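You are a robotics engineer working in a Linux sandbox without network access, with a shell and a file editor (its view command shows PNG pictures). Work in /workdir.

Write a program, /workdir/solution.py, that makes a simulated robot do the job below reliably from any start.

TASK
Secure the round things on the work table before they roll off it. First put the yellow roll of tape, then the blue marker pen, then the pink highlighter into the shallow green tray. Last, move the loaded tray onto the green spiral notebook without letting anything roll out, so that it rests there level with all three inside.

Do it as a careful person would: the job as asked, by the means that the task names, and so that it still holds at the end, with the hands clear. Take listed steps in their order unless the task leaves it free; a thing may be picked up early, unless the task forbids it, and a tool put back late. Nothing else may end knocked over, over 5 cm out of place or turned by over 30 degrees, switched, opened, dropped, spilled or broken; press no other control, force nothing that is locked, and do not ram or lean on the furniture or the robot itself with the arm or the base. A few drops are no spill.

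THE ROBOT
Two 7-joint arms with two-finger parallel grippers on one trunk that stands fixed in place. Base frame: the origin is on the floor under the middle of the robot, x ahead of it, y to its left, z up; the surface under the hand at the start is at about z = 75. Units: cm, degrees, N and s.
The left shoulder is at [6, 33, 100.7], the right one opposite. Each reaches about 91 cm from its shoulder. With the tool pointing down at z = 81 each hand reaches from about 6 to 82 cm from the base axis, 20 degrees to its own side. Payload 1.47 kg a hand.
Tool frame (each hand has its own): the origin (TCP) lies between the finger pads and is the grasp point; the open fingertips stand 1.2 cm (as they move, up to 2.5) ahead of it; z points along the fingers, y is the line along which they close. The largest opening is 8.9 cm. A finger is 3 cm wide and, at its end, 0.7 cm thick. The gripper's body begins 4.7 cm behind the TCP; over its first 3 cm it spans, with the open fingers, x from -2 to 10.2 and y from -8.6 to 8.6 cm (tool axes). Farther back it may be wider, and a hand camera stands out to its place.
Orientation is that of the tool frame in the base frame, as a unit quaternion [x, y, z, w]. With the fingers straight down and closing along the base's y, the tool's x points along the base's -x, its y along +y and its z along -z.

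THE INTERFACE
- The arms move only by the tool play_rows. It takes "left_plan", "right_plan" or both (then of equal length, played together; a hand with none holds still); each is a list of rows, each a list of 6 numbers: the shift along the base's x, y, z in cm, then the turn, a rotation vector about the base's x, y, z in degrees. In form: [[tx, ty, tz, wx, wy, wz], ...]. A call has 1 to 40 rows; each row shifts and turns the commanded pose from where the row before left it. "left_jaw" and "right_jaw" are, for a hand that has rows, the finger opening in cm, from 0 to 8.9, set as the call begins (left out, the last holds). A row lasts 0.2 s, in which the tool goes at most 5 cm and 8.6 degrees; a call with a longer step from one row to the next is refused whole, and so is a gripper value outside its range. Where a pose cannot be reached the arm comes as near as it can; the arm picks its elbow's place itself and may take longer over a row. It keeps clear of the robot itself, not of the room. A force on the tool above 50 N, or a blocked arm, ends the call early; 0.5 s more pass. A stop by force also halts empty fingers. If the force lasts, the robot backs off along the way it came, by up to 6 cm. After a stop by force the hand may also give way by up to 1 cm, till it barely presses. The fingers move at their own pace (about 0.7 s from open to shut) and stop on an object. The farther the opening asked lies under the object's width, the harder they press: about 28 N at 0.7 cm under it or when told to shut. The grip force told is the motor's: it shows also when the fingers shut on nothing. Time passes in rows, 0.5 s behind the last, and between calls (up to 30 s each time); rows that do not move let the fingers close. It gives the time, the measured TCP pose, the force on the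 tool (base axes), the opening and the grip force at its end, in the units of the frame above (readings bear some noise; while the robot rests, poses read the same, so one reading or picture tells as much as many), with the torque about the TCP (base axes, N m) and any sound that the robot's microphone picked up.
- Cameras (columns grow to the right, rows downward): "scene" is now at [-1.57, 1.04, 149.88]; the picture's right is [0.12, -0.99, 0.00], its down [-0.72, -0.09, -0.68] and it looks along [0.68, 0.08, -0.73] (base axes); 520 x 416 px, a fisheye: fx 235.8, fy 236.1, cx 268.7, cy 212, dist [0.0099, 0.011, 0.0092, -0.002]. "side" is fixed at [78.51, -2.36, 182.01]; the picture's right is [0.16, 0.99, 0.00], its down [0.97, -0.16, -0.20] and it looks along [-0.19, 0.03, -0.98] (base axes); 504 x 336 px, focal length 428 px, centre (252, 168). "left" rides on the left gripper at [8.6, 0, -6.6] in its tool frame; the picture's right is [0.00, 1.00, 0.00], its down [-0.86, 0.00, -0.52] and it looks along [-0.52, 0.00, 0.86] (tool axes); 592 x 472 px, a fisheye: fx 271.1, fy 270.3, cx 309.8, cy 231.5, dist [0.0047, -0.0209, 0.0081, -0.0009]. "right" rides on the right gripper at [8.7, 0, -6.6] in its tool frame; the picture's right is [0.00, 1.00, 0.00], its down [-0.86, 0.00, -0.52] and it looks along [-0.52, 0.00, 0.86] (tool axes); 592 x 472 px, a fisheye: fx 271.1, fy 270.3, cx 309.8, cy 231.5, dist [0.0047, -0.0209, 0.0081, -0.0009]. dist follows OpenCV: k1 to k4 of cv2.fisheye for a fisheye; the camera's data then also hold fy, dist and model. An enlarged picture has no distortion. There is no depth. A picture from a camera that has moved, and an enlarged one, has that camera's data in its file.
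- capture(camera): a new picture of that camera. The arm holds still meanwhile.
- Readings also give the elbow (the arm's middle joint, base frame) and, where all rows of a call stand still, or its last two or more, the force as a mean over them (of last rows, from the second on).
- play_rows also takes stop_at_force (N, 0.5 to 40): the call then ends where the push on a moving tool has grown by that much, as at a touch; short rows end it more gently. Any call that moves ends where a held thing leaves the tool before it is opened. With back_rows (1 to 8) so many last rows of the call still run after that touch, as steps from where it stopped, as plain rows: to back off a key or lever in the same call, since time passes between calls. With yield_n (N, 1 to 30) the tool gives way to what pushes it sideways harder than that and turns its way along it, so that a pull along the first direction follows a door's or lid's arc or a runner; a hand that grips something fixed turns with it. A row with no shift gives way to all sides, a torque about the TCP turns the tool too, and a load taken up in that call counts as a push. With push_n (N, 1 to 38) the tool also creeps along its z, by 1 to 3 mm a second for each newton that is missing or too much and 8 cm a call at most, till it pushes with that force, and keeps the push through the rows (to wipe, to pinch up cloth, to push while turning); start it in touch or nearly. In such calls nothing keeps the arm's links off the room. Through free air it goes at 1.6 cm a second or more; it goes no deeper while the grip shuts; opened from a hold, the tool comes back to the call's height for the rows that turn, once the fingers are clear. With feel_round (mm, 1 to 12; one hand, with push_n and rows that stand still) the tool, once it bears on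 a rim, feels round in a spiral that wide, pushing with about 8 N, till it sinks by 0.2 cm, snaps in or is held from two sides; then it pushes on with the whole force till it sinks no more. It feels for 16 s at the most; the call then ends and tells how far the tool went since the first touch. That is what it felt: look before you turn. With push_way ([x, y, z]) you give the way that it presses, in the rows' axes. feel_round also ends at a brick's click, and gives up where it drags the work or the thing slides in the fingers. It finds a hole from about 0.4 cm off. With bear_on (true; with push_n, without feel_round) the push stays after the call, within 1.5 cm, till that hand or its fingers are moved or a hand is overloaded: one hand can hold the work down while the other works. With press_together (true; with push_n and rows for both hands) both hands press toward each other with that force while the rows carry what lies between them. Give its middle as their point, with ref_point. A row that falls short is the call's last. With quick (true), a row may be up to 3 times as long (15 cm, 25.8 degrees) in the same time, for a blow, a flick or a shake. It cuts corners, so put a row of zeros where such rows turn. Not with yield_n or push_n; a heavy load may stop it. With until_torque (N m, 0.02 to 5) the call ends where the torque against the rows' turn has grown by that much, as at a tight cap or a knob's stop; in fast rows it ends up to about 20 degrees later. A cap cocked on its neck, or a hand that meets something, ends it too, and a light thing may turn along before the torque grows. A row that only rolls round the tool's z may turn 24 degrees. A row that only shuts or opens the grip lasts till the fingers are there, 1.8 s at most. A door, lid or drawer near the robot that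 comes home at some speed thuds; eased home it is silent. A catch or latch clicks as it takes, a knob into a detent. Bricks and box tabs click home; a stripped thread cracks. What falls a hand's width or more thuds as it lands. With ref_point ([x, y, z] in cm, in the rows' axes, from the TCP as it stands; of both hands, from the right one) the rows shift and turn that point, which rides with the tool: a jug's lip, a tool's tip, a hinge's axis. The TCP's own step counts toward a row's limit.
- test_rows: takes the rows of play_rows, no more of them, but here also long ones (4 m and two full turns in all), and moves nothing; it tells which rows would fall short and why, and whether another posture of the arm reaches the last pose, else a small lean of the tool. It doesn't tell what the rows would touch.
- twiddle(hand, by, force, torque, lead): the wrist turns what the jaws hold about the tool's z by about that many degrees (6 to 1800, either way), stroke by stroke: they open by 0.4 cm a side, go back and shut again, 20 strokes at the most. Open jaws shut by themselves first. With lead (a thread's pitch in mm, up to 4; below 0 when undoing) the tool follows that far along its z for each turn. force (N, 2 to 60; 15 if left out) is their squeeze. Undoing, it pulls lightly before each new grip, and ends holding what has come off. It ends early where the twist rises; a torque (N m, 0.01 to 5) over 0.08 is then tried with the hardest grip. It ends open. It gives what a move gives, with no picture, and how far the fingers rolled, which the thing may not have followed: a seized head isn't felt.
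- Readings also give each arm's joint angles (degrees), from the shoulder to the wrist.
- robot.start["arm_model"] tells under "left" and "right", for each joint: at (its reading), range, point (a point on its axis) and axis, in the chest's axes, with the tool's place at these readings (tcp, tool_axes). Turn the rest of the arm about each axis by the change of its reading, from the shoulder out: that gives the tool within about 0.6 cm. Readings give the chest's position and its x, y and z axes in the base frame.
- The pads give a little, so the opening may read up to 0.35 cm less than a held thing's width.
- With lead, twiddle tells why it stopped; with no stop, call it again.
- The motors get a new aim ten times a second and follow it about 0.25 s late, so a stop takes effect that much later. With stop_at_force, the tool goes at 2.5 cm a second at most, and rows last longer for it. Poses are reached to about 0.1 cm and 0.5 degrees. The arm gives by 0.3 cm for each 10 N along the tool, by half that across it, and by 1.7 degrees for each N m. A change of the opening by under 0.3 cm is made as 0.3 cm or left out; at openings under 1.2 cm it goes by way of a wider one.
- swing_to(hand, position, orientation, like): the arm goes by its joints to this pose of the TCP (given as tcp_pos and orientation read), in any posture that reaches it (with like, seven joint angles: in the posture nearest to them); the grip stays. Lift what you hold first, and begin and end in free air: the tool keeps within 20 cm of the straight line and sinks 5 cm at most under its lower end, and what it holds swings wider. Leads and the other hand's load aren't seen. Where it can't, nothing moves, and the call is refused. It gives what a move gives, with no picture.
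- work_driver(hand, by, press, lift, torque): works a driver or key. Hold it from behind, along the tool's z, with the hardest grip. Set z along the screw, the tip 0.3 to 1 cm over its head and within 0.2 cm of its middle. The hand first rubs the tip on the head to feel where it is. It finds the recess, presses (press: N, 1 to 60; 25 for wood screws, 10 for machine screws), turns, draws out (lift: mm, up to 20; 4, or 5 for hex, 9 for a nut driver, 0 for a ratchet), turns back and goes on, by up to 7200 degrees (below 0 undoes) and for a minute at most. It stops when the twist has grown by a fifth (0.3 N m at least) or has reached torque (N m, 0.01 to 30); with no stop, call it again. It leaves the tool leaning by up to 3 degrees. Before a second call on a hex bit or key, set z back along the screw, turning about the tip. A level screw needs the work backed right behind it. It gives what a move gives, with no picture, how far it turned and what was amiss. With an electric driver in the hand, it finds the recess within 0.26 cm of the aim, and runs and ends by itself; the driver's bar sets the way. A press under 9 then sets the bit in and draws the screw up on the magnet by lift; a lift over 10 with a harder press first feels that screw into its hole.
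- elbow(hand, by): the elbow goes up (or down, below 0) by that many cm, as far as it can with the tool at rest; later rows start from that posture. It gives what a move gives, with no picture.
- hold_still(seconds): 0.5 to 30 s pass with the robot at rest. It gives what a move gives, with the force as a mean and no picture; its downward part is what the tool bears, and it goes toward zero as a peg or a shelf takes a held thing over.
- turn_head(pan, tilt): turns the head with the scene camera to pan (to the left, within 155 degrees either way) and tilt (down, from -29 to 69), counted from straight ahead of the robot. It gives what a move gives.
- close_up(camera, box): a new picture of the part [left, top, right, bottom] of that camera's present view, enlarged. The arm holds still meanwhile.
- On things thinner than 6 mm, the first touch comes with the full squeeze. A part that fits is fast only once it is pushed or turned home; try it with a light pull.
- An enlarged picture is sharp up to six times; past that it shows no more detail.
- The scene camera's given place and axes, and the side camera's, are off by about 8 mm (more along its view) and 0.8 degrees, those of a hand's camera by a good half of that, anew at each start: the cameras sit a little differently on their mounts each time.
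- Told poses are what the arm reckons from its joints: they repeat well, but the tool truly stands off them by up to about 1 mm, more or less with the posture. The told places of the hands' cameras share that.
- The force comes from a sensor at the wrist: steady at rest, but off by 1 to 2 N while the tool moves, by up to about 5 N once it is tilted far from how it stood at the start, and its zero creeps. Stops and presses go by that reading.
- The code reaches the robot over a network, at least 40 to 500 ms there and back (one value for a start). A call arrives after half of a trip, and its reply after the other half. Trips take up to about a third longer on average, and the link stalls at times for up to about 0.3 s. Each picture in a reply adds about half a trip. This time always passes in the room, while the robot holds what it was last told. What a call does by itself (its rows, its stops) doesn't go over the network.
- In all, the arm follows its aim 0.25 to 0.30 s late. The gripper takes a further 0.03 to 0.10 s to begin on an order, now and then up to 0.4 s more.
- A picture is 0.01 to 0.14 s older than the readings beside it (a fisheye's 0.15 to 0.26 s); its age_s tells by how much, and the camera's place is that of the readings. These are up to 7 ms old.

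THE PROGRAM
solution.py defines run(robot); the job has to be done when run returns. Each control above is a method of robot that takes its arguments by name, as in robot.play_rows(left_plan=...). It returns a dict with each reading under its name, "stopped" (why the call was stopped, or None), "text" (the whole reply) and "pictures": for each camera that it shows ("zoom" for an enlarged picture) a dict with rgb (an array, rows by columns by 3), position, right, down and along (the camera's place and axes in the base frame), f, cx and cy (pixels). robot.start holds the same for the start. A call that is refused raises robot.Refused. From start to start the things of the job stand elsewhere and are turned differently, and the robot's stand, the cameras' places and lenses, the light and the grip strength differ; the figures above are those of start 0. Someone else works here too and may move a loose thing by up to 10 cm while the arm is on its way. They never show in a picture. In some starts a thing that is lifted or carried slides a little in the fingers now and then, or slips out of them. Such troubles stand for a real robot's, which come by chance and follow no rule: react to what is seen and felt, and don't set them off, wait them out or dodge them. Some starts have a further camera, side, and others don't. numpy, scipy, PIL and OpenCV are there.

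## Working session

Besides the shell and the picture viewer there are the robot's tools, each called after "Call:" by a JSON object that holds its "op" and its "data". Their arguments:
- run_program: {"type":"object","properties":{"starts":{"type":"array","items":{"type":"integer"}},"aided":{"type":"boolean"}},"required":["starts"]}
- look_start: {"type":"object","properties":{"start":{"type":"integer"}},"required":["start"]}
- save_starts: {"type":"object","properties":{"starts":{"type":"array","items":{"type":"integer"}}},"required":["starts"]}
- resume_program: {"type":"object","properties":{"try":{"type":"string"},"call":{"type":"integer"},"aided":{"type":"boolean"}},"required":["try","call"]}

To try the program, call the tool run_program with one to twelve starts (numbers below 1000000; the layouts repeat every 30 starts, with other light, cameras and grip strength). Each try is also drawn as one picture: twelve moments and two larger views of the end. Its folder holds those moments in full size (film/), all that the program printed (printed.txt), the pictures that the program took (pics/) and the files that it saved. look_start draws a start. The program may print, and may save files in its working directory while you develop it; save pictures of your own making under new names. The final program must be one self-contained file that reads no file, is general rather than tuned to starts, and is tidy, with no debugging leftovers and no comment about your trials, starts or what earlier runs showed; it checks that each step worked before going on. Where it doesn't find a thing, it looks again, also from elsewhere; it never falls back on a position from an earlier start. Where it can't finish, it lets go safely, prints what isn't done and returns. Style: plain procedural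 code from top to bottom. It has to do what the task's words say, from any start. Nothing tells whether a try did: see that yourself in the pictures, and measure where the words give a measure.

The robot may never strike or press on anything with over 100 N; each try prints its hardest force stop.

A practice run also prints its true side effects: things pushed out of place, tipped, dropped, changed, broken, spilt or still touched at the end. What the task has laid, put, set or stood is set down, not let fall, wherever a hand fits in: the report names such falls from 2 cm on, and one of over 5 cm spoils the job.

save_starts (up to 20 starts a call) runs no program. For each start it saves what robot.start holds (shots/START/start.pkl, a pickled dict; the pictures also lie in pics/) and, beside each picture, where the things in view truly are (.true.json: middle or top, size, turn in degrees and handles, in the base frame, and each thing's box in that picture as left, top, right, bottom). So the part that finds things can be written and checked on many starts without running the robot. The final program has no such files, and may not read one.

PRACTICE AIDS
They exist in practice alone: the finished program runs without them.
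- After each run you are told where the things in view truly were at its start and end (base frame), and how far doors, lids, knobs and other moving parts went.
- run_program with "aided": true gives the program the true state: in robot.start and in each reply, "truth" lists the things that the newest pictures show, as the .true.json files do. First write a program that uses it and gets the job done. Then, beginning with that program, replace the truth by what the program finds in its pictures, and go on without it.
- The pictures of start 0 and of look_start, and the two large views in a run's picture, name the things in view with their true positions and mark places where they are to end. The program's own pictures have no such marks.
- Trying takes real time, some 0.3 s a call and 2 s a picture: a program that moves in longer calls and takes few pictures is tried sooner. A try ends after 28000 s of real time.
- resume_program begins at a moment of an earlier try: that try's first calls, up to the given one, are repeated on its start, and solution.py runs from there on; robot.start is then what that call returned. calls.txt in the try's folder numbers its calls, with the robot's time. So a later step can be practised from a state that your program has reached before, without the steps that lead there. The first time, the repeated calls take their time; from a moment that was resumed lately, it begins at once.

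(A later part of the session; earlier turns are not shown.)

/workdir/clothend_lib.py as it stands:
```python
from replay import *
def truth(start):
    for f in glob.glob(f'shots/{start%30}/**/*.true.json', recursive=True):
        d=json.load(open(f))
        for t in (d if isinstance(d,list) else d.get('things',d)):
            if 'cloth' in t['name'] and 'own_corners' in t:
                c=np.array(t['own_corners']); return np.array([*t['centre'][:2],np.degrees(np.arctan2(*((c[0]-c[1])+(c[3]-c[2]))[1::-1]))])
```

View /workdir/v/cloths.png

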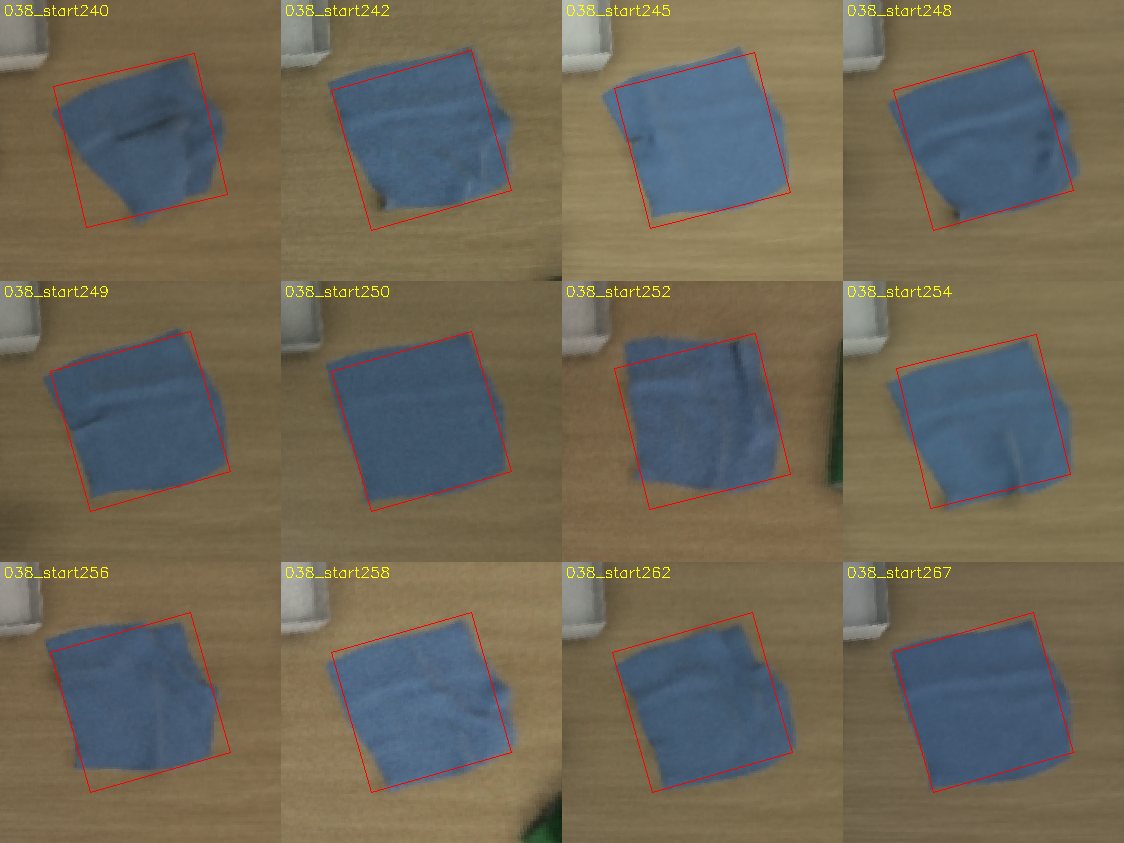

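Call:
{"op": "run_program", "data": {"starts": [301,303,304,306,307,311,313,315,317]}}

```text
start 301: the program ran to its end; ended at 279 s after 137 calls; force stops 0; side effects: none; picture: runs/039_start301/film.png
truly, at the start (base frame, cm): insulating tape middle [45.2, 14.6, 75.9], turned -169.0 degrees; small tray top [62.0, 7.0, 75.5], turned -90.0 degrees; marker pen middle [52.1, 46.6, 75.9], turned -1.0 degrees; highlighter middle [61.3, -6.6, 75.8], turned 13.0 degrees; small tray middle [62.0, 7.0, 76.3], turned -90.0 degrees; notebook middle [54.2, -24.4, 75.6], turned -137.0 degrees; blue phone middle [75.0, 25.0, 75.4], turned 4.0 degrees; table phone plug middle [77.5, 38.5, 75.3], turned -87.0 degrees; screen cloth middle [76.7, 1.2, 75.1], its own corners [[82.2, 10.7, 75.1], [68.3, 6.7, 75.0], [71.5, -7.4, 75.1], [85.4, -3.5, 75.1]], 100% lying open; gadget drawer middle [58.7, -0.5, 62.3], slid to 0.0 (shut 0.0, open 32.8); white charger middle [78.0, 47.8, 76.3], turned -95.0 degrees
truly, at the end (base frame, cm): insulating tape middle [59.3, -26.7, 77.6], turned 70.0 degrees; small tray top [54.2, -25.0, 76.7], turned 133.0 degrees; marker pen middle [51.8, -27.2, 77.6], turned 124.0 degrees; highlighter middle [53.5, -21.7, 77.5], turned -76.0 degrees; small tray middle [54.2, -25.0, 77.5], turned 133.0 degrees; notebook middle [54.2, -24.4, 75.6], turned -137.0 degrees; white charger middle [78.0, 47.8, 76.3], turned -95.0 degrees; table phone plug middle [77.5, 38.5, 75.3], turned -87.0 degrees
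truly, parts that move: gadget drawer slides from 0 (shut) to 328 (open) mm: 0 at the start, 0 to 0 on the way, 0 at the end; lamp head turns from -20 (shut) to 50 (open) degrees: -0.4 at the start, -0.4 to -0.4 on the way, -0.4 at the end; lamp button slides from 0 (shut) to 2 (open) mm: -0 at the start, -0 to -0 on the way, -0 at the end; blue phone power key slides from 0 (shut) to 1 (open) mm: -0 at the start, -0 to -0 on the way, -0 at the end; power bank button slides from 0 (shut) to 1 (open) mm: -0 at the start, -0 to -0 on the way, -0 at the end; stationery drawer slides from 0 (shut) to 328 (open) mm: 0 at the start, 0 to 0 on the way, 0 at the end
Done: the tray rests on the notebook with the tape, the marker and the highlighter in it.

start 303: the program ran to its end; ended at 363 s after 183 calls; force stops 0; side effects: none; picture: runs/039_start303/film.png
truly, at the start (base frame, cm): insulating tape middle [39.8, 17.8, 75.9], turned -39.0 degrees; small tray top [52.5, 0.0, 75.4], turned 156.0 degrees; marker pen middle [51.4, 40.2, 75.9], turned 122.0 degrees; highlighter middle [40.7, -22.4, 75.8], turned -103.0 degrees; small tray middle [52.5, 0.0, 76.2], turned 156.0 degrees; notebook middle [65.5, -37.6, 75.6], turned 60.0 degrees; screen cloth middle [71.7, -8.8, 75.1], its own corners [[77.2, 0.7, 75.1], [63.2, -3.3, 75.1], [66.5, -17.4, 75.1], [80.4, -13.4, 75.1]], 100% lying open; blue phone middle [70.0, 15.0, 75.4], turned 4.0 degrees; table phone plug middle [72.5, 28.6, 75.3], turned -87.0 degrees; lamp head middle [90.5, -6.6, 100.7], turned to -0.4 degrees (shut -20.0, open 50.0); gadget drawer middle [53.7, -10.5, 62.3], slid to 0.0 (shut 0.0, open 32.8); white charger middle [73.0, 37.8, 76.3], turned -95.0 degrees
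truly, at the end (base frame, cm): insulating tape middle [61.8, -33.2, 77.6], turned -36.0 degrees; small tray top [65.9, -37.5, 76.7], turned 149.0 degrees; marker pen middle [64.0, -40.6, 77.6], turned 158.0 degrees; highlighter middle [69.3, -37.7, 77.5], turned -1.0 degrees; small tray middle [65.9, -37.5, 77.5], turned 149.0 degrees; notebook middle [65.5, -37.6, 75.6], turned 59.0 degrees; power bank middle [71.7, 50.3, 76.5], turned -100.0 degrees; white charger middle [73.0, 37.8, 76.3], turned -95.0 degrees; table wide usb plug middle [77.5, 37.4, 76.4], turned -95.0 degrees; table phone plug middle [72.5, 28.6, 75.3], turned -87.0 degrees
truly, parts that move: lamp head turns from -20 (shut) to 50 (open) degrees: -0.4 at the start, -0.4 to -0.4 on the way, -0.4 at the end; gadget drawer slides from 0 (shut) to 328 (open) mm: 0 at the start, 0 to 0 on the way, 0 at the end; lamp button slides from 0 (shut) to 2 (open) mm: -0 at the start, -0 to -0 on the way, -0 at the end; blue phone power key slides from 0 (shut) to 1 (open) mm: -0 at the start, -0 to -0 on the way, -0 at the end; power bank button slides from 0 (shut) to 1 (open) mm: -0 at the start, -0 to -0 on the way, -0 at the end; stationery drawer slides from 0 (shut) to 328 (open) mm: 0 at the start, 0 to 0 on the way, 0 at the end
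Looking again: the tray has moved.
Setting down the tape on the spot: the tape slipped out of the fingers.
Looking again: the tray slipped out of the fingers.
Done: the tray rests on the notebook with the tape, the marker and the highlighter in it.

start 304: the program ran to its end; ended at 201 s after 116 calls; force stops 0; side effects: none; picture: runs/039_start304/film.png
truly, at the start (base frame, cm): insulating tape middle [59.4, 19.2, 75.9], turned -116.0 degrees; small tray top [59.5, 3.1, 75.4], turned 17.0 degrees; marker pen middle [57.7, 30.7, 75.9], turned 161.0 degrees; highlighter middle [65.7, -13.4, 75.8], turned -1.0 degrees; small tray middle [59.5, 3.1, 76.2], turned 17.0 degrees; notebook middle [55.8, -31.9, 75.6], turned 51.0 degrees; blue phone middle [80.0, 20.0, 75.4], turned 4.0 degrees; table phone plug middle [82.5, 33.5, 75.3], turned -87.0 degrees
truly, at the end (base frame, cm): insulating tape middle [52.6, -26.7, 77.6], turned -146.0 degrees; small tray top [56.0, -31.7, 76.7], turned -39.0 degrees; marker pen middle [54.0, -34.1, 77.6], turned 152.0 degrees; highlighter middle [59.6, -31.9, 77.5], turned -8.0 degrees; small tray middle [56.0, -31.7, 77.5], turned -39.0 degrees; notebook middle [55.8, -31.9, 75.6], turned 51.0 degrees
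truly, parts that move: gadget drawer slides from 0 (shut) to 328 (open) mm: 0 at the start, 0 to 0 on the way, 0 at the end; power bank button slides from 0 (shut) to 1 (open) mm: -0 at the start, -0 to -0 on the way, -0 at the end; blue phone power key slides from 0 (shut) to 1 (open) mm: -0 at the start, -0 to -0 on the way, -0 at the end; stationery drawer slides from 0 (shut) to 328 (open) mm: 0 at the start, 0 to 0 on the way, 0 at the end; lamp button slides from 0 (shut) to 2 (open) mm: -0 at the start, -0 to -0 on the way, -0 at the end; lamp head turns from -20 (shut) to 50 (open) degrees: -0.4 at the start, -0.4 to -0.4 on the way, -0.4 at the end
Looking again: the tape has moved.
Done: the tray rests on the notebook with the tape, the marker and the highlighter in it.

start 306: the program ran to its end; ended at 268 s after 137 calls; force stops 0; side effects: none; picture: runs/039_start306/film.png
truly, at the start (base frame, cm): insulating tape middle [55.9, 27.6, 75.9], turned 147.0 degrees; small tray top [64.2, 2.3, 75.5], turned 170.0 degrees; marker pen middle [71.9, 23.9, 75.9], turned 91.0 degrees; highlighter middle [66.6, -18.7, 75.8], turned 23.0 degrees; small tray middle [64.2, 2.3, 76.3], turned 170.0 degrees; notebook middle [64.4, -39.3, 75.6], turned -117.0 degrees; screen cloth middle [81.7, -8.8, 75.1], its own corners [[87.2, 0.6, 75.1], [73.2, -3.3, 75.0], [76.5, -17.4, 75.1], [90.4, -13.5, 75.1]], 100% lying open; gadget drawer middle [63.7, -10.5, 62.3], slid to 0.0 (shut 0.0, open 32.8)
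truly, at the end (base frame, cm): insulating tape middle [60.1, -35.7, 77.6], turned 135.0 degrees; small tray top [64.3, -39.8, 76.7], turned 153.0 degrees; marker pen middle [63.0, -42.5, 77.6], turned 162.0 degrees; highlighter middle [67.9, -39.5, 77.5], turned 2.0 degrees; small tray middle [64.3, -39.8, 77.5], turned 153.0 degrees; notebook middle [64.4, -39.3, 75.6], turned -117.0 degrees
truly, parts that move: gadget drawer slides from 0 (shut) to 328 (open) mm: 0 at the start, 0 to 0 on the way, 0 at the end; lamp head turns from -20 (shut) to 50 (open) degrees: -0.4 at the start, -0.4 to -0.4 on the way, -0.4 at the end; power bank button slides from 0 (shut) to 1 (open) mm: -0 at the start, -0 to -0 on the way, -0 at the end; stationery drawer slides from 0 (shut) to 328 (open) mm: 0 at the start, 0 to 0 on the way, 0 at the end; lamp button slides from 0 (shut) to 2 (open) mm: -0 at the start, -0 to -0 on the way, -0 at the end; blue phone power key slides from 0 (shut) to 1 (open) mm: -0 at the start, -0 to -0 on the way, -0 at the end
Done: the tray rests on the notebook with the tape, the marker and the highlighter in it.

start 307: the program ran to its end; ended at 188 s after 102 calls; force stops 0; side effects: none; picture: runs/039_start307/film.png
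truly, at the start (base frame, cm): insulating tape middle [49.1, 21.3, 75.9], turned -153.0 degrees; small tray top [61.1, 0.8, 75.4], turned -132.0 degrees; marker pen middle [60.0, 31.8, 75.9], turned -156.0 degrees; highlighter middle [56.8, -20.2, 75.8], turned 91.0 degrees; small tray middle [61.1, 0.8, 76.2], turned -132.0 degrees; notebook middle [84.0, -26.9, 75.6], turned 114.0 degrees; screen cloth middle [81.7, -3.8, 75.1], its own corners [[87.2, 5.7, 75.1], [73.2, 1.7, 75.1], [76.5, -12.4, 75.1], [90.4, -8.5, 75.1]], 100% lying open; gadget drawer middle [63.7, -5.5, 62.3], slid to 0.0 (shut 0.0, open 32.8)
truly, at the end (base frame, cm): insulating tape middle [78.6, -26.4, 77.6], turned 155.0 degrees; small tray top [84.1, -26.7, 76.7], turned -155.0 degrees; marker pen middle [85.3, -29.7, 77.6], turned -145.0 degrees; highlighter middle [85.9, -24.0, 77.5], turned 54.0 degrees; small tray middle [84.1, -26.7, 77.5], turned -155.0 degrees; notebook middle [84.0, -26.9, 75.6], turned 114.0 degrees
truly, parts that move: gadget drawer slides from 0 (shut) to 328 (open) mm: 0 at the start, 0 to 0 on the way, 0 at the end; blue phone power key slides from 0 (shut) to 1 (open) mm: -0 at the start, -0 to -0 on the way, -0 at the end; power bank button slides from 0 (shut) to 1 (open) mm: -0 at the start, -0 to -0 on the way, -0 at the end; stationery drawer slides from 0 (shut) to 328 (open) mm: 0 at the start, 0 to 0 on the way, 0 at the end; lamp button slides from 0 (shut) to 2 (open) mm: -0 at the start, -0 to -0 on the way, -0 at the end; lamp head turns from -20 (shut) to 50 (open) degrees: -0.4 at the start, -0.4 to -0.4 on the way, -0.4 at the end
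Done: the tray rests on the notebook with the tape, the marker and the highlighter in it.

start 311: the program ran to its end; ended at 261 s after 136 calls; force stops 0; side effects: none; picture: runs/039_start311/film.png
truly, at the start (base frame, cm): insulating tape middle [41.2, 2.4, 75.9], turned 126.0 degrees; small tray top [56.5, -5.6, 75.5], turned -90.0 degrees; marker pen middle [62.7, 32.2, 75.9], turned 8.0 degrees; highlighter middle [44.6, -12.5, 75.8], turned -92.0 degrees; small tray middle [56.5, -5.6, 76.3], turned -90.0 degrees; notebook middle [62.4, -31.9, 75.6], turned -62.0 degrees; screen cloth middle [71.7, -8.8, 75.1], its own corners [[77.2, 0.7, 75.1], [63.2, -3.3, 75.0], [66.5, -17.4, 75.1], [80.4, -13.5, 75.1]], 100% lying open; blue phone middle [70.0, 15.0, 75.4], turned 4.0 degrees; lamp head middle [90.5, -6.6, 100.7], turned to -0.4 degrees (shut -20.0, open 50.0); table phone plug middle [72.5, 28.5, 75.3], turned -87.0 degrees; gadget drawer middle [53.7, -10.5, 62.3], slid to 0.0 (shut 0.0, open 32.8)
truly, at the end (base frame, cm): insulating tape middle [65.4, -27.4, 77.6], turned 107.0 degrees; small tray top [62.7, -32.1, 76.7], turned -153.0 degrees; marker pen middle [64.4, -35.3, 77.6], turned -162.0 degrees; highlighter middle [59.6, -32.0, 77.5], turned 177.0 degrees; small tray middle [62.7, -32.1, 77.5], turned -153.0 degrees; notebook middle [62.4, -31.9, 75.6], turned -62.0 degrees; power bank middle [71.8, 50.3, 76.5], turned -100.0 degrees; white charger middle [73.0, 37.8, 76.3], turned -95.0 degrees; table wide usb plug middle [77.5, 37.4, 76.4], turned -95.0 degrees; table phone plug middle [72.5, 28.5, 75.3], turned -87.0 degrees
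truly, parts that move: lamp head turns from -20 (shut) to 50 (open) degrees: -0.4 at the start, -0.4 to -0.4 on the way, -0.4 at the end; gadget drawer slides from 0 (shut) to 328 (open) mm: 0 at the start, 0 to 0 on the way, 0 at the end; lamp button slides from 0 (shut) to 2 (open) mm: -0 at the start, -0 to -0 on the way, -0 at the end; blue phone power key slides from 0 (shut) to 1 (open) mm: -0 at the start, -0 to -0 on the way, -0 at the end; power bank button slides from 0 (shut) to 1 (open) mm: -0 at the start, -0 to -0 on the way, -0 at the end; stationery drawer slides from 0 (shut) to 328 (open) mm: 0 at the start, 0 to 0 on the way, 0 at the end
Done: the tray rests on the notebook with the tape, the marker and the highlighter in it.

start 313: the program ran to its end; ended at 509 s after 210 calls; force stops 0; side effects: none; picture: runs/039_start313/film.png
truly, at the start (base frame, cm): insulating tape middle [57.3, 33.4, 75.9], turned 119.0 degrees; small tray top [53.7, -2.1, 75.4], turned -124.0 degrees; marker pen middle [65.0, 25.7, 75.9], turned -88.0 degrees; highlighter middle [53.0, -27.5, 75.8], turned 132.0 degrees; small tray middle [53.7, -2.1, 76.2], turned -124.0 degrees; notebook middle [71.3, -37.6, 75.6], turned -15.0 degrees; blue phone middle [75.0, 15.0, 75.4], turned 4.0 degrees
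truly, at the end (base frame, cm): insulating tape middle [70.9, -32.9, 77.6], turned 108.0 degrees; small tray top [71.6, -38.1, 76.7], turned -105.0 degrees; marker pen middle [76.7, -39.5, 77.7], turned -110.0 degrees; highlighter middle [70.2, -40.3, 77.5], turned -134.0 degrees; small tray middle [71.6, -38.1, 77.5], turned -105.0 degrees; notebook middle [71.3, -37.6, 75.6], turned -15.0 degrees; power bank middle [76.8, 50.3, 76.5], turned -100.0 degrees; white charger middle [78.0, 37.8, 76.3], turned -95.0 degrees
truly, parts that move: lamp head turns from -20 (shut) to 50 (open) degrees: -0.4 at the start, -0.4 to -0.4 on the way, -0.4 at the end; gadget drawer slides from 0 (shut) to 328 (open) mm: 0 at the start, 0 to 0 on the way, 0 at the end; blue phone power key slides from 0 (shut) to 1 (open) mm: -0 at the start, -0 to -0 on the way, -0 at the end; stationery drawer slides from 0 (shut) to 328 (open) mm: 0 at the start, 0 to 0 on the way, 0 at the end; power bank button slides from 0 (shut) to 1 (open) mm: -0 at the start, -0 to -0 on the way, -0 at the end; lamp button slides from 0 (shut) to 2 (open) mm: -0 at the start, -0 to -0 on the way, -0 at the end
Looking again: the tape has moved.
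Looking again: the tray slipped out of the fingers.
Looking again: the tray slipped out of the fingers.
Done: the tray rests on the notebook with the tape, the marker and the highlighter in it.

start 315: the program ran to its end; ended at 225 s after 107 calls; force stops 0; side effects: none; picture: runs/039_start315/film.png
truly, at the start (base frame, cm): insulating tape middle [63.1, 15.1, 75.9], turned -161.0 degrees; small tray top [65.4, -2.6, 75.4], turned -74.0 degrees; marker pen middle [52.1, 26.6, 75.9], turned 11.0 degrees; highlighter middle [47.1, -4.4, 75.8], turned 110.0 degrees; small tray middle [65.4, -2.6, 76.2], turned -74.0 degrees; notebook middle [83.2, -35.4, 75.6], turned 175.0 degrees; blue phone middle [80.0, 20.0, 75.4], turned 4.0 degrees; gadget drawer middle [63.7, -5.5, 62.3], slid to 0.0 (shut 0.0, open 32.8); table phone plug middle [82.5, 33.5, 75.3], turned -87.0 degrees
truly, at the end (base frame, cm): insulating tape middle [82.0, -29.4, 77.6], turned 136.0 degrees; small tray top [83.2, -35.2, 76.7], turned -94.0 degrees; marker pen middle [86.1, -35.7, 77.6], turned -105.0 degrees; highlighter middle [80.8, -38.4, 77.5], turned 56.0 degrees; small tray middle [83.2, -35.2, 77.5], turned -94.0 degrees; notebook middle [83.2, -35.4, 75.6], turned 175.0 degrees
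truly, parts that move: gadget drawer slides from 0 (shut) to 328 (open) mm: 0 at the start, 0 to 0 on the way, 0 at the end; lamp head turns from -20 (shut) to 50 (open) degrees: -0.4 at the start, -0.4 to -0.4 on the way, -0.4 at the end; blue phone power key slides from 0 (shut) to 1 (open) mm: -0 at the start, -0 to -0 on the way, -0 at the end; power bank button slides from 0 (shut) to 1 (open) mm: -0 at the start, -0 to -0 on the way, -0 at the end; stationery drawer slides from 0 (shut) to 328 (open) mm: 0 at the start, 0 to 0 on the way, 0 at the end; lamp button slides from 0 (shut) to 2 (open) mm: -0 at the start, -0 to -0 on the way, -0 at the end
Done: the tray rests on the notebook with the tape, the marker and the highlighter in it.

start 317: the program ran to its end; ended at 325 s after 158 calls; force stops 0; side effects: none; picture: runs/039_start317/film.png
truly, at the start (base frame, cm): insulating tape middle [41.9, 29.6, 75.9], turned 33.0 degrees; small tray top [58.2, -5.7, 75.5], turned 97.0 degrees; marker pen middle [55.8, 45.4, 75.9], turned 142.0 degrees; highlighter middle [40.5, -8.4, 75.8], turned 168.0 degrees; small tray middle [58.2, -5.7, 76.3], turned 97.0 degrees; notebook middle [41.3, -32.9, 75.6], turned -180.0 degrees; screen cloth middle [71.7, -3.8, 75.1], its own corners [[77.2, 5.7, 75.1], [63.5, 1.8, 75.0], [66.5, -12.4, 75.1], [80.4, -8.5, 75.1]], 100% lying open; gadget drawer middle [53.7, -5.5, 62.3], slid to 0.0 (shut 0.0, open 32.8); blue phone middle [70.0, 20.0, 75.4], turned 4.0 degrees
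truly, at the end (base frame, cm): insulating tape middle [37.6, -28.0, 77.6], turned 36.0 degrees; small tray top [40.6, -32.8, 76.7], turned 91.0 degrees; marker pen middle [44.2, -33.0, 77.6], turned 81.0 degrees; highlighter middle [38.9, -35.6, 77.5], turned -119.0 degrees; small tray middle [40.6, -32.8, 77.5], turned 91.0 degrees; notebook middle [41.3, -32.9, 75.6], turned -180.0 degrees; white charger middle [73.0, 42.8, 76.3], turned -95.0 degrees; power bank middle [71.8, 55.3, 76.5], turned -100.0 degrees; table phone plug middle [72.5, 33.5, 75.3], turned -87.0 degrees; table wide usb plug middle [77.5, 42.4, 76.4], turned -95.0 degrees
truly, parts that move: gadget drawer slides from 0 (shut) to 328 (open) mm: 0 at the start, 0 to 0 on the way, 0 at the end; lamp head turns from -20 (shut) to 50 (open) degrees: -0.4 at the start, -0.4 to -0.4 on the way, -0.4 at the end; lamp button slides from 0 (shut) to 2 (open) mm: -0 at the start, -0 to -0 on the way, -0 at the end; blue phone power key slides from 0 (shut) to 1 (open) mm: -0 at the start, -0 to -0 on the way, -0 at the end; stationery drawer slides from 0 (shut) to 328 (open) mm: 0 at the start, 0 to 0 on the way, 0 at the end; power bank button slides from 0 (shut) to 1 (open) mm: -0 at the start, -0 to -0 on the way, -0 at the end
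Looking again: the highlighter slipped out of the fingers.
Done: the tray rests on the notebook with the tape, the marker and the highlighter in it.
```

Call:
{"op": "run_program", "data": {"starts": [319,320,321,323,324,325,326,328,329]}}

```text
start 319: the program ran to its end; ended at 343 s after 154 calls; force stops 0; side effects: none; picture: runs/040_start319/film.png
truly, at the start (base frame, cm): insulating tape middle [58.8, 16.0, 75.9], turned -48.0 degrees; small tray top [64.6, -7.5, 75.5], turned 0.0 degrees; marker pen middle [62.3, 46.3, 75.9], turned 139.0 degrees; highlighter middle [47.5, 9.0, 75.8], turned -36.0 degrees; small tray middle [64.6, -7.5, 76.3], turned 0.0 degrees; notebook middle [52.9, -33.2, 75.6], turned -47.0 degrees; gadget drawer middle [58.7, -5.5, 62.3], slid to 0.0 (shut 0.0, open 32.8); screen cloth middle [76.7, -3.8, 75.1], its own corners [[82.2, 5.7, 75.1], [68.2, 1.7, 75.2], [71.5, -12.4, 75.0], [85.4, -8.5, 75.1]], 100% lying open; blue phone middle [75.0, 20.0, 75.4], turned 4.0 degrees
truly, at the end (base frame, cm): insulating tape middle [47.6, -36.1, 77.6], turned 10.0 degrees; small tray top [53.1, -33.5, 76.7], turned 43.0 degrees; marker pen middle [55.3, -35.9, 77.7], turned -128.0 degrees; highlighter middle [53.9, -30.1, 77.5], turned 73.0 degrees; small tray middle [53.1, -33.5, 77.5], turned 43.0 degrees; notebook middle [52.9, -33.2, 75.6], turned -47.0 degrees; power bank middle [76.8, 55.3, 76.5], turned -100.0 degrees; white charger middle [78.0, 42.8, 76.3], turned -95.0 degrees
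truly, parts that move: gadget drawer slides from 0 (shut) to 328 (open) mm: 0 at the start, 0 to 0 on the way, 0 at the end; lamp head turns from -20 (shut) to 50 (open) degrees: -0.4 at the start, -0.4 to -0.4 on the way, -0.4 at the end; lamp button slides from 0 (shut) to 2 (open) mm: -0 at the start, -0 to -0 on the way, -0 at the end; blue phone power key slides from 0 (shut) to 1 (open) mm: -0 at the start, -0 to -0 on the way, -0 at the end; power bank button slides from 0 (shut) to 1 (open) mm: -0 at the start, -0 to -0 on the way, -0 at the end; stationery drawer slides from 0 (shut) to 328 (open) mm: 0 at the start, 0 to 0 on the way, 0 at the end; fan button slides from 0 (shut) to 2 (open) mm: -0 at the start, -0 to -0 on the way, -0 at the end; fan rotor turns from 0 (shut) to 360 (open) degrees: 0 at the start, 0 to 0 on the way, 0 at the end
Looking again: the marker is not where it was.
Done: the tray rests on the notebook with the tape, the marker and the highlighter in it.

start 320: the program ran to its end; ended at 206 s after 115 calls; force stops 0; side effects: none; picture: runs/040_start320/film.png
truly, at the start (base frame, cm): insulating tape middle [63.8, 22.3, 75.9], turned -176.0 degrees; small tray top [56.8, 2.9, 75.4], turned -166.0 degrees; marker pen middle [56.6, 27.0, 75.9], turned -86.0 degrees; highlighter middle [47.1, -12.0, 75.8], turned 24.0 degrees; small tray middle [56.8, 2.9, 76.2], turned -166.0 degrees; notebook middle [77.0, -35.6, 75.6], turned 101.0 degrees; blue phone middle [75.0, 20.0, 75.4], turned 4.0 degrees; table phone plug middle [77.5, 33.5, 75.3], turned -87.0 degrees; white charger middle [78.0, 42.8, 76.3], turned -95.0 degrees; table wide usb plug middle [82.5, 42.4, 76.4], turned -95.0 degrees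; empty cable box middle [87.8, 9.8, 76.3], turned -176.0 degrees; power bank middle [76.8, 55.3, 76.5], turned -100.0 degrees; screen cloth middle [76.7, -3.8, 75.1], its own corners [[82.2, 5.7, 75.1], [68.2, 1.7, 75.1], [71.5, -12.4, 75.1], [85.4, -8.5, 75.1]], 100% lying open
truly, at the end (base frame, cm): insulating tape middle [70.9, -34.8, 77.6], turned -149.0 degrees; small tray top [77.2, -35.3, 76.7], turned -170.0 degrees; marker pen middle [78.0, -38.5, 77.6], turned 21.0 degrees; highlighter middle [79.6, -32.4, 77.5], turned 42.0 degrees; small tray middle [77.2, -35.3, 77.5], turned -170.0 degrees; notebook middle [77.0, -35.6, 75.6], turned 101.0 degrees; power bank middle [76.8, 55.3, 76.5], turned -100.0 degrees; white charger middle [78.0, 42.8, 76.3], turned -95.0 degrees
truly, parts that move: gadget drawer slides from 0 (shut) to 328 (open) mm: 0 at the start, 0 to 0 on the way, 0 at the end; power bank button slides from 0 (shut) to 1 (open) mm: -0 at the start, -0 to -0 on the way, -0 at the end; blue phone power key slides from 0 (shut) to 1 (open) mm: -0 at the start, -0 to -0 on the way, -0 at the end; stationery drawer slides from 0 (shut) to 328 (open) mm: 0 at the start, 0 to 0 on the way, 0 at the end; lamp button slides from 0 (shut) to 2 (open) mm: -0 at the start, -0 to -0 on the way, -0 at the end; lamp head turns from -20 (shut) to 50 (open) degrees: -0.4 at the start, -0.4 to -0.4 on the way, -0.4 at the end
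Done: the tray rests on the notebook with the tape, the marker and the highlighter in it.

start 321: the program ran to its end; ended at 279 s after 138 calls; force stops 0; side effects: none; picture: runs/040_start321/film.png
truly, at the start (base frame, cm): insulating tape middle [43.6, 30.2, 75.9], turned -57.0 degrees; small tray top [64.0, -12.3, 75.5], turned -86.0 degrees; marker pen middle [57.1, 33.7, 75.9], turned -101.0 degrees; highlighter middle [42.9, -15.2, 75.8], turned -61.0 degrees; small tray middle [64.0, -12.3, 76.3], turned -86.0 degrees; notebook middle [53.4, -37.2, 75.6], turned -54.0 degrees; blue phone middle [75.0, 15.0, 75.4], turned 4.0 degrees; table phone plug middle [77.5, 28.5, 75.3], turned -87.0 degrees
truly, at the end (base frame, cm): insulating tape middle [56.0, -32.6, 77.6], turned -110.0 degrees; small tray top [53.6, -37.5, 76.7], turned -143.0 degrees; marker pen middle [55.9, -40.5, 77.6], turned 27.0 degrees; highlighter middle [50.1, -37.7, 77.5], turned 6.0 degrees; small tray middle [53.6, -37.5, 77.5], turned -143.0 degrees; notebook middle [53.4, -37.2, 75.6], turned -54.0 degrees; power bank middle [76.8, 50.3, 76.5], turned -100.0 degrees; white charger middle [78.0, 37.8, 76.3], turned -95.0 degrees
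truly, parts that move: lamp head turns from -20 (shut) to 50 (open) degrees: -0.4 at the start, -0.4 to -0.4 on the way, -0.4 at the end; gadget drawer slides from 0 (shut) to 328 (open) mm: 0 at the start, 0 to 0 on the way, 0 at the end; lamp button slides from 0 (shut) to 2 (open) mm: -0 at the start, -0 to -0 on the way, -0 at the end; stationery drawer slides from 0 (shut) to 328 (open) mm: 0 at the start, 0 to 0 on the way, 0 at the end; blue phone power key slides from 0 (shut) to 1 (open) mm: -0 at the start, -0 to -0 on the way, -0 at the end; power bank button slides from 0 (shut) to 1 (open) mm: -0 at the start, -0 to -0 on the way, -0 at the end
Done: the tray rests on the notebook with the tape, the marker and the highlighter in it.

start 323: the program ran to its end; ended at 505 s after 250 calls; force stops 0; side effects: none; picture: runs/040_start323/film.png
truly, at the start (base frame, cm): insulating tape middle [39.0, 7.8, 75.9], turned 121.0 degrees; small tray top [60.9, -4.4, 75.5], turned -7.0 degrees; marker pen middle [61.8, 30.9, 75.9], turned -80.0 degrees; highlighter middle [43.1, -7.6, 75.8], turned -35.0 degrees; small tray middle [60.9, -4.4, 76.3], turned -7.0 degrees; notebook middle [50.6, -31.3, 75.6], turned 91.0 degrees; blue phone middle [70.0, 15.0, 75.4], turned 4.0 degrees; table phone plug middle [72.5, 28.5, 75.3], turned -87.0 degrees; screen cloth middle [71.7, -8.8, 75.1], its own corners [[77.2, 0.7, 75.1], [63.6, -3.2, 75.0], [66.5, -17.4, 75.1], [80.4, -13.5, 75.1]], 100% lying open; white charger middle [73.0, 37.8, 76.3], turned -95.0 degrees; table wide usb plug middle [77.5, 37.4, 76.4], turned -95.0 degrees; lamp head middle [90.5, -6.6, 100.7], turned to -0.4 degrees (shut -20.0, open 50.0); gadget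 drawer middle [53.7, -10.5, 62.3], slid to 0.0 (shut 0.0, open 32.8); empty cable box middle [82.8, 4.8, 76.3], turned -176.0 degrees; power bank middle [71.8, 50.3, 76.5], turned -100.0 degrees
truly, at the end (base frame, cm): insulating tape middle [45.0, -30.5, 77.6], turned 152.0 degrees; small tray top [50.8, -30.9, 76.7], turned 1.0 degrees; marker pen middle [50.8, -36.2, 77.6], turned 2.0 degrees; highlighter middle [54.7, -31.6, 77.5], turned 30.0 degrees; small tray middle [50.8, -30.9, 77.5], turned 1.0 degrees; notebook middle [50.6, -31.3, 75.6], turned 91.0 degrees; power bank button middle [69.1, 50.8, 78.0], slid to -0.0 (shut 0.0, open 0.1); power bank middle [71.8, 50.3, 76.5], turned -100.0 degrees; white charger middle [73.0, 37.8, 76.3], turned -95.0 degrees; table wide usb plug middle [77.5, 37.4, 76.4], turned -95.0 degrees; table phone plug middle [72.5, 28.5, 75.3], turned -87.0 degrees
truly, parts that move: lamp head turns from -20 (shut) to 50 (open) degrees: -0.4 at the start, -0.4 to -0.4 on the way, -0.4 at the end; gadget drawer slides from 0 (shut) to 328 (open) mm: 0 at the start, 0 to 0 on the way, 0 at the end; lamp button slides from 0 (shut) to 2 (open) mm: -0 at the start, -0 to -0 on the way, -0 at the end; blue phone power key slides from 0 (shut) to 1 (open) mm: -0 at the start, -0 to -0 on the way, -0 at the end; power bank button slides from 0 (shut) to 1 (open) mm: -0 at the start, -0 to -0 on the way, -0 at the end; stationery drawer slides from 0 (shut) to 328 (open) mm: 0 at the start, 0 to 0 on the way, 0 at the end; fan button slides from 0 (shut) to 2 (open) mm: -0 at the start, -0 to -0 on the way, -0 at the end
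Looking again: the tray slipped out of the fingers.
Looking again: the tray slipped out of the fingers.
Looking again: the tray slipped out of the fingers.
Looking again: the tray slipped out of the fingers.
Done: the tray rests on the notebook with the tape, the marker and the highlighter in it.

start 324: the program ran to its end; ended at 338 s after 154 calls; force stops 0; side effects: none; picture: runs/040_start324/film.png
truly, at the start (base frame, cm): insulating tape middle [61.3, 31.1, 75.9], turned 150.0 degrees; small tray top [66.2, -9.1, 75.5], turned -9.0 degrees; marker pen middle [43.4, 27.4, 75.9], turned 129.0 degrees; highlighter middle [45.0, 1.3, 75.8], turned -37.0 degrees; small tray middle [66.2, -9.1, 76.3], turned -9.0 degrees; notebook middle [77.1, -32.0, 75.6], turned 124.0 degrees; screen cloth middle [76.7, -8.8, 75.1], its own corners [[82.2, 0.6, 75.1], [68.5, -3.3, 75.0], [71.5, -17.4, 75.1], [85.4, -13.5, 75.1]], 100% lying open; gadget drawer middle [58.7, -10.5, 62.3], slid to 0.0 (shut 0.0, open 32.8); lamp head middle [95.5, -6.6, 100.7], turned to -0.4 degrees (shut -20.0, open 50.0); blue phone middle [75.0, 15.0, 75.4], turned 4.0 degrees
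truly, at the end (base frame, cm): insulating tape middle [71.3, -33.5, 77.6], turned -160.0 degrees; small tray top [77.0, -31.8, 76.7], turned 34.0 degrees; marker pen middle [78.9, -34.1, 77.6], turned -142.0 degrees; highlighter middle [78.4, -27.7, 77.5], turned 62.0 degrees; small tray middle [77.0, -31.8, 77.5], turned 34.0 degrees; notebook middle [77.1, -32.0, 75.6], turned 124.0 degrees; power bank middle [76.8, 50.3, 76.5], turned -100.0 degrees; white charger middle [78.0, 37.8, 76.3], turned -95.0 degrees
truly, parts that move: gadget drawer slides from 0 (shut) to 328 (open) mm: 0 at the start, 0 to 0 on the way, 0 at the end; lamp head turns from -20 (shut) to 50 (open) degrees: -0.4 at the start, -0.4 to -0.4 on the way, -0.4 at the end; lamp button slides from 0 (shut) to 2 (open) mm: -0 at the start, -0 to -0 on the way, -0 at the end; stationery drawer slides from 0 (shut) to 328 (open) mm: 0 at the start, 0 to 0 on the way, 0 at the end; blue phone power key slides from 0 (shut) to 1 (open) mm: -0 at the start, -0 to -0 on the way, -0 at the end; power bank button slides from 0 (shut) to 1 (open) mm: -0 at the start, -0 to -0 on the way, -0 at the end
Looking again: the tape has moved.
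Done: the tray rests on the notebook with the tape, the marker and the highlighter in it.

start 325: the program ran to its end; ended at 302 s after 137 calls; force stops 0; side effects: none; picture: runs/040_start325/film.png
truly, at the start (base frame, cm): insulating tape middle [44.0, 31.1, 75.9], turned -54.0 degrees; small tray top [60.1, 11.1, 75.5], turned -69.0 degrees; marker pen middle [59.3, 39.0, 75.9], turned -94.0 degrees; highlighter middle [62.6, -9.2, 75.8], turned 5.0 degrees; small tray middle [60.1, 11.1, 76.3], turned -69.0 degrees; notebook middle [82.8, -21.4, 75.6], turned 90.0 degrees; gadget drawer middle [58.7, -0.5, 62.3], slid to 0.0 (shut 0.0, open 32.8); screen cloth middle [76.7, 1.2, 75.1], its own corners [[82.2, 10.7, 75.1], [68.4, 6.8, 75.0], [71.5, -7.4, 75.1], [85.4, -3.5, 75.1]], 100% lying open; blue phone middle [75.0, 25.0, 75.4], turned 4.0 degrees
truly, at the end (base frame, cm): insulating tape middle [87.7, -18.6, 77.6], turned -144.0 degrees; small tray top [82.8, -21.3, 76.7], turned 180.0 degrees; marker pen middle [82.5, -24.4, 77.6], turned -9.0 degrees; highlighter middle [79.8, -19.2, 77.5], turned -30.0 degrees; small tray middle [82.8, -21.3, 77.5], turned 180.0 degrees; notebook middle [82.8, -21.4, 75.6], turned 90.0 degrees; white charger middle [78.0, 47.8, 76.3], turned -95.0 degrees; table phone plug middle [77.5, 38.5, 75.3], turned -87.0 degrees
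truly, parts that move: gadget drawer slides from 0 (shut) to 328 (open) mm: 0 at the start, 0 to 0 on the way, 0 at the end; lamp head turns from -20 (shut) to 50 (open) degrees: -0.4 at the start, -0.4 to -0.4 on the way, -0.4 at the end; stationery drawer slides from 0 (shut) to 328 (open) mm: 0 at the start, 0 to 0 on the way, 0 at the end; lamp button slides from 0 (shut) to 2 (open) mm: -0 at the start, -0 to -0 on the way, -0 at the end; power bank button slides from 0 (shut) to 1 (open) mm: -0 at the start, -0 to -0 on the way, -0 at the end; blue phone power key slides from 0 (shut) to 1 (open) mm: -0 at the start, -0 to -0 on the way, -0 at the end
Done: the tray rests on the notebook with the tape, the marker and the highlighter in it.

start 326: the program ran to its end; ended at 249 s after 126 calls; force stops 0; side effects: none; picture: runs/040_start326/film.png
truly, at the start (base frame, cm): insulating tape middle [55.5, 41.5, 75.9], turned 69.0 degrees; small tray top [53.1, 4.0, 75.4], turned -26.0 degrees; marker pen middle [47.4, 24.4, 75.9], turned -95.0 degrees; highlighter middle [42.9, -17.2, 75.8], turned -94.0 degrees; small tray middle [53.1, 4.0, 76.2], turned -26.0 degrees; notebook middle [66.9, -23.4, 75.6], turned -63.0 degrees; screen cloth middle [76.7, 1.2, 75.1], its own corners [[82.2, 10.7, 75.1], [68.2, 6.7, 75.1], [71.5, -7.4, 75.1], [85.4, -3.5, 75.1]], 100% lying open; gadget drawer middle [58.7, -0.5, 62.3], slid to 0.0 (shut 0.0, open 32.8); lamp head middle [95.5, 3.4, 100.7], turned to -0.4 degrees (shut -20.0, open 50.0)
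truly, at the end (base frame, cm): insulating tape middle [61.4, -24.4, 77.6], turned 80.0 degrees; small tray top [67.2, -23.5, 76.7], turned 27.0 degrees; marker pen middle [68.7, -26.0, 77.6], turned 37.0 degrees; highlighter middle [68.2, -19.9, 77.5], turned 58.0 degrees; small tray middle [67.2, -23.5, 77.5], turned 27.0 degrees; notebook middle [66.9, -23.4, 75.6], turned -63.0 degrees; white charger middle [78.0, 47.8, 76.3], turned -95.0 degrees; table phone plug middle [77.5, 38.5, 75.3], turned -87.0 degrees
truly, parts that move: gadget drawer slides from 0 (shut) to 328 (open) mm: 0 at the start, 0 to 0 on the way, 0 at the end; lamp head turns from -20 (shut) to 50 (open) degrees: -0.4 at the start, -0.4 to -0.4 on the way, -0.4 at the end; blue phone power key slides from 0 (shut) to 1 (open) mm: -0 at the start, -0 to -0 on the way, -0 at the end; stationery drawer slides from 0 (shut) to 328 (open) mm: 0 at the start, 0 to 0 on the way, 0 at the end; lamp button slides from 0 (shut) to 2 (open) mm: -0 at the start, -0 to -0 on the way, -0 at the end
Looking again: the tray slipped out of the fingers.
Done: the tray rests on the notebook with the tape, the marker and the highlighter in it.

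start 328: the program ran to its end; ended at 323 s after 140 calls; force stops 0; side effects: none; picture: runs/040_start328/film.png
truly, at the start (base frame, cm): insulating tape middle [56.4, 10.8, 75.9], turned 177.0 degrees; small tray top [66.8, -1.8, 75.5], turned -175.0 degrees; marker pen middle [63.5, 25.7, 75.9], turned 60.0 degrees; highlighter middle [41.9, 0.8, 75.8], turned -106.0 degrees; small tray middle [66.8, -1.8, 76.3], turned -175.0 degrees; notebook middle [73.2, -34.0, 75.6], turned 37.0 degrees; screen cloth middle [76.7, -8.8, 75.1], its own corners [[82.2, 0.7, 75.1], [68.5, -3.2, 75.0], [71.5, -17.4, 75.1], [85.4, -13.5, 75.1]], 100% lying open; blue phone middle [75.0, 15.0, 75.4], turned 4.0 degrees; gadget drawer middle [58.7, -10.5, 62.3], slid to 0.0 (shut 0.0, open 32.8); lamp head middle [95.5, -6.6, 100.7], turned to -0.4 degrees (shut -20.0, open 50.0); table phone plug middle [77.5, 28.5, 75.3], turned -87.0 degrees
truly, at the end (base frame, cm): insulating tape middle [75.5, -39.2, 77.6], turned -101.0 degrees; small tray top [73.5, -33.9, 76.7], turned -53.0 degrees; marker pen middle [77.8, -30.9, 77.5], turned 123.0 degrees; highlighter middle [69.0, -33.0, 77.5], turned -26.0 degrees; small tray middle [73.5, -33.9, 77.5], turned -53.0 degrees; notebook middle [73.2, -34.0, 75.6], turned 37.0 degrees; power bank middle [76.8, 50.3, 76.5], turned -100.0 degrees; white charger middle [78.0, 37.8, 76.3], turned -95.0 degrees
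truly, parts that move: gadget drawer slides from 0 (shut) to 328 (open) mm: 0 at the start, 0 to 0 on the way, 0 at the end; lamp head turns from -20 (shut) to 50 (open) degrees: -0.4 at the start, -0.4 to -0.4 on the way, -0.4 at the end; lamp button slides from 0 (shut) to 2 (open) mm: -0 at the start, -0 to -0 on the way, -0 at the end; blue phone power key slides from 0 (shut) to 1 (open) mm: -0 at the start, -0 to -0 on the way, -0 at the end; stationery drawer slides from 0 (shut) to 328 (open) mm: 0 at the start, 0 to 0 on the way, 0 at the end; power bank button slides from 0 (shut) to 1 (open) mm: -0 at the start, -0 to -0 on the way, -0 at the end
Done: the tray rests on the notebook with the tape, the marker and the highlighter in it.

start 329: the program ran to its end; ended at 204 s after 105 calls; force stops 0; side effects: none; picture: runs/040_start329/film.png
truly, at the start (base frame, cm): insulating tape middle [54.1, 37.3, 75.9], turned -91.0 degrees; small tray top [53.3, 16.7, 75.4], turned 178.0 degrees; marker pen middle [73.5, 15.2, 75.9], turned -96.0 degrees; highlighter middle [56.2, -13.0, 75.8], turned -158.0 degrees; small tray middle [53.3, 16.7, 76.2], turned 178.0 degrees; notebook middle [85.7, -34.4, 75.6], turned -15.0 degrees; gadget drawer middle [63.7, -10.5, 62.3], slid to 0.0 (shut 0.0, open 32.8)
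truly, at the end (base frame, cm): insulating tape middle [82.8, -39.8, 77.6], turned -32.0 degrees; small tray top [86.1, -34.4, 76.7], turned -105.0 degrees; marker pen middle [89.4, -35.4, 77.6], turned 85.0 degrees; highlighter middle [85.1, -31.0, 77.5], turned -77.0 degrees; small tray middle [86.1, -34.4, 77.5], turned -105.0 degrees; notebook middle [85.7, -34.4, 75.6], turned -15.0 degrees
truly, parts that move: gadget drawer slides from 0 (shut) to 328 (open) mm: 0 at the start, 0 to 0 on the way, 0 at the end; blue phone power key slides from 0 (shut) to 1 (open) mm: -0 at the start, -0 to -0 on the way, -0 at the end; stationery drawer slides from 0 (shut) to 328 (open) mm: 0 at the start, 0 to 0 on the way, 0 at the end; power bank button slides from 0 (shut) to 1 (open) mm: -0 at the start, -0 to -0 on the way, -0 at the end; lamp button slides from 0 (shut) to 2 (open) mm: -0 at the start, -0 to -0 on the way, -0 at the end; lamp head turns from -20 (shut) to 50 (open) degrees: -0.4 at the start, -0.4 to -0.4 on the way, -0.4 at the end
Done: the tray rests on the notebook with the tape, the marker and the highlighter in it.
```

```bash
cd /workdir && python3 clothmask.py '039_*' '040_*'
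```

```text
039_start301 area 89% centroid shift 0.7
039_start303 area 94% centroid shift 2.9
039_start304 area 102% centroid shift 0.2
039_start306 area 100% centroid shift 0.5
039_start307 area 102% centroid shift 1.1
039_start311 area 94% centroid shift 0.8
039_start313 area 99% centroid shift 1.0
039_start315 area 105% centroid shift 0.5
039_start317 area 102% centroid shift 0.4
040_start319 area 95% centroid shift 0.4
040_start320 area 100% centroid shift 0.4
040_start321 area 92% centroid shift 0.7
040_start323 area 86% centroid shift 0.5
040_start324 area 93% centroid shift 1.2
040_start325 area 98% centroid shift 0.4
040_start326 area 101% centroid shift 0.2
040_start328 area 83% centroid shift 1.2
040_start329 area 101% centroid shift 0.3
```

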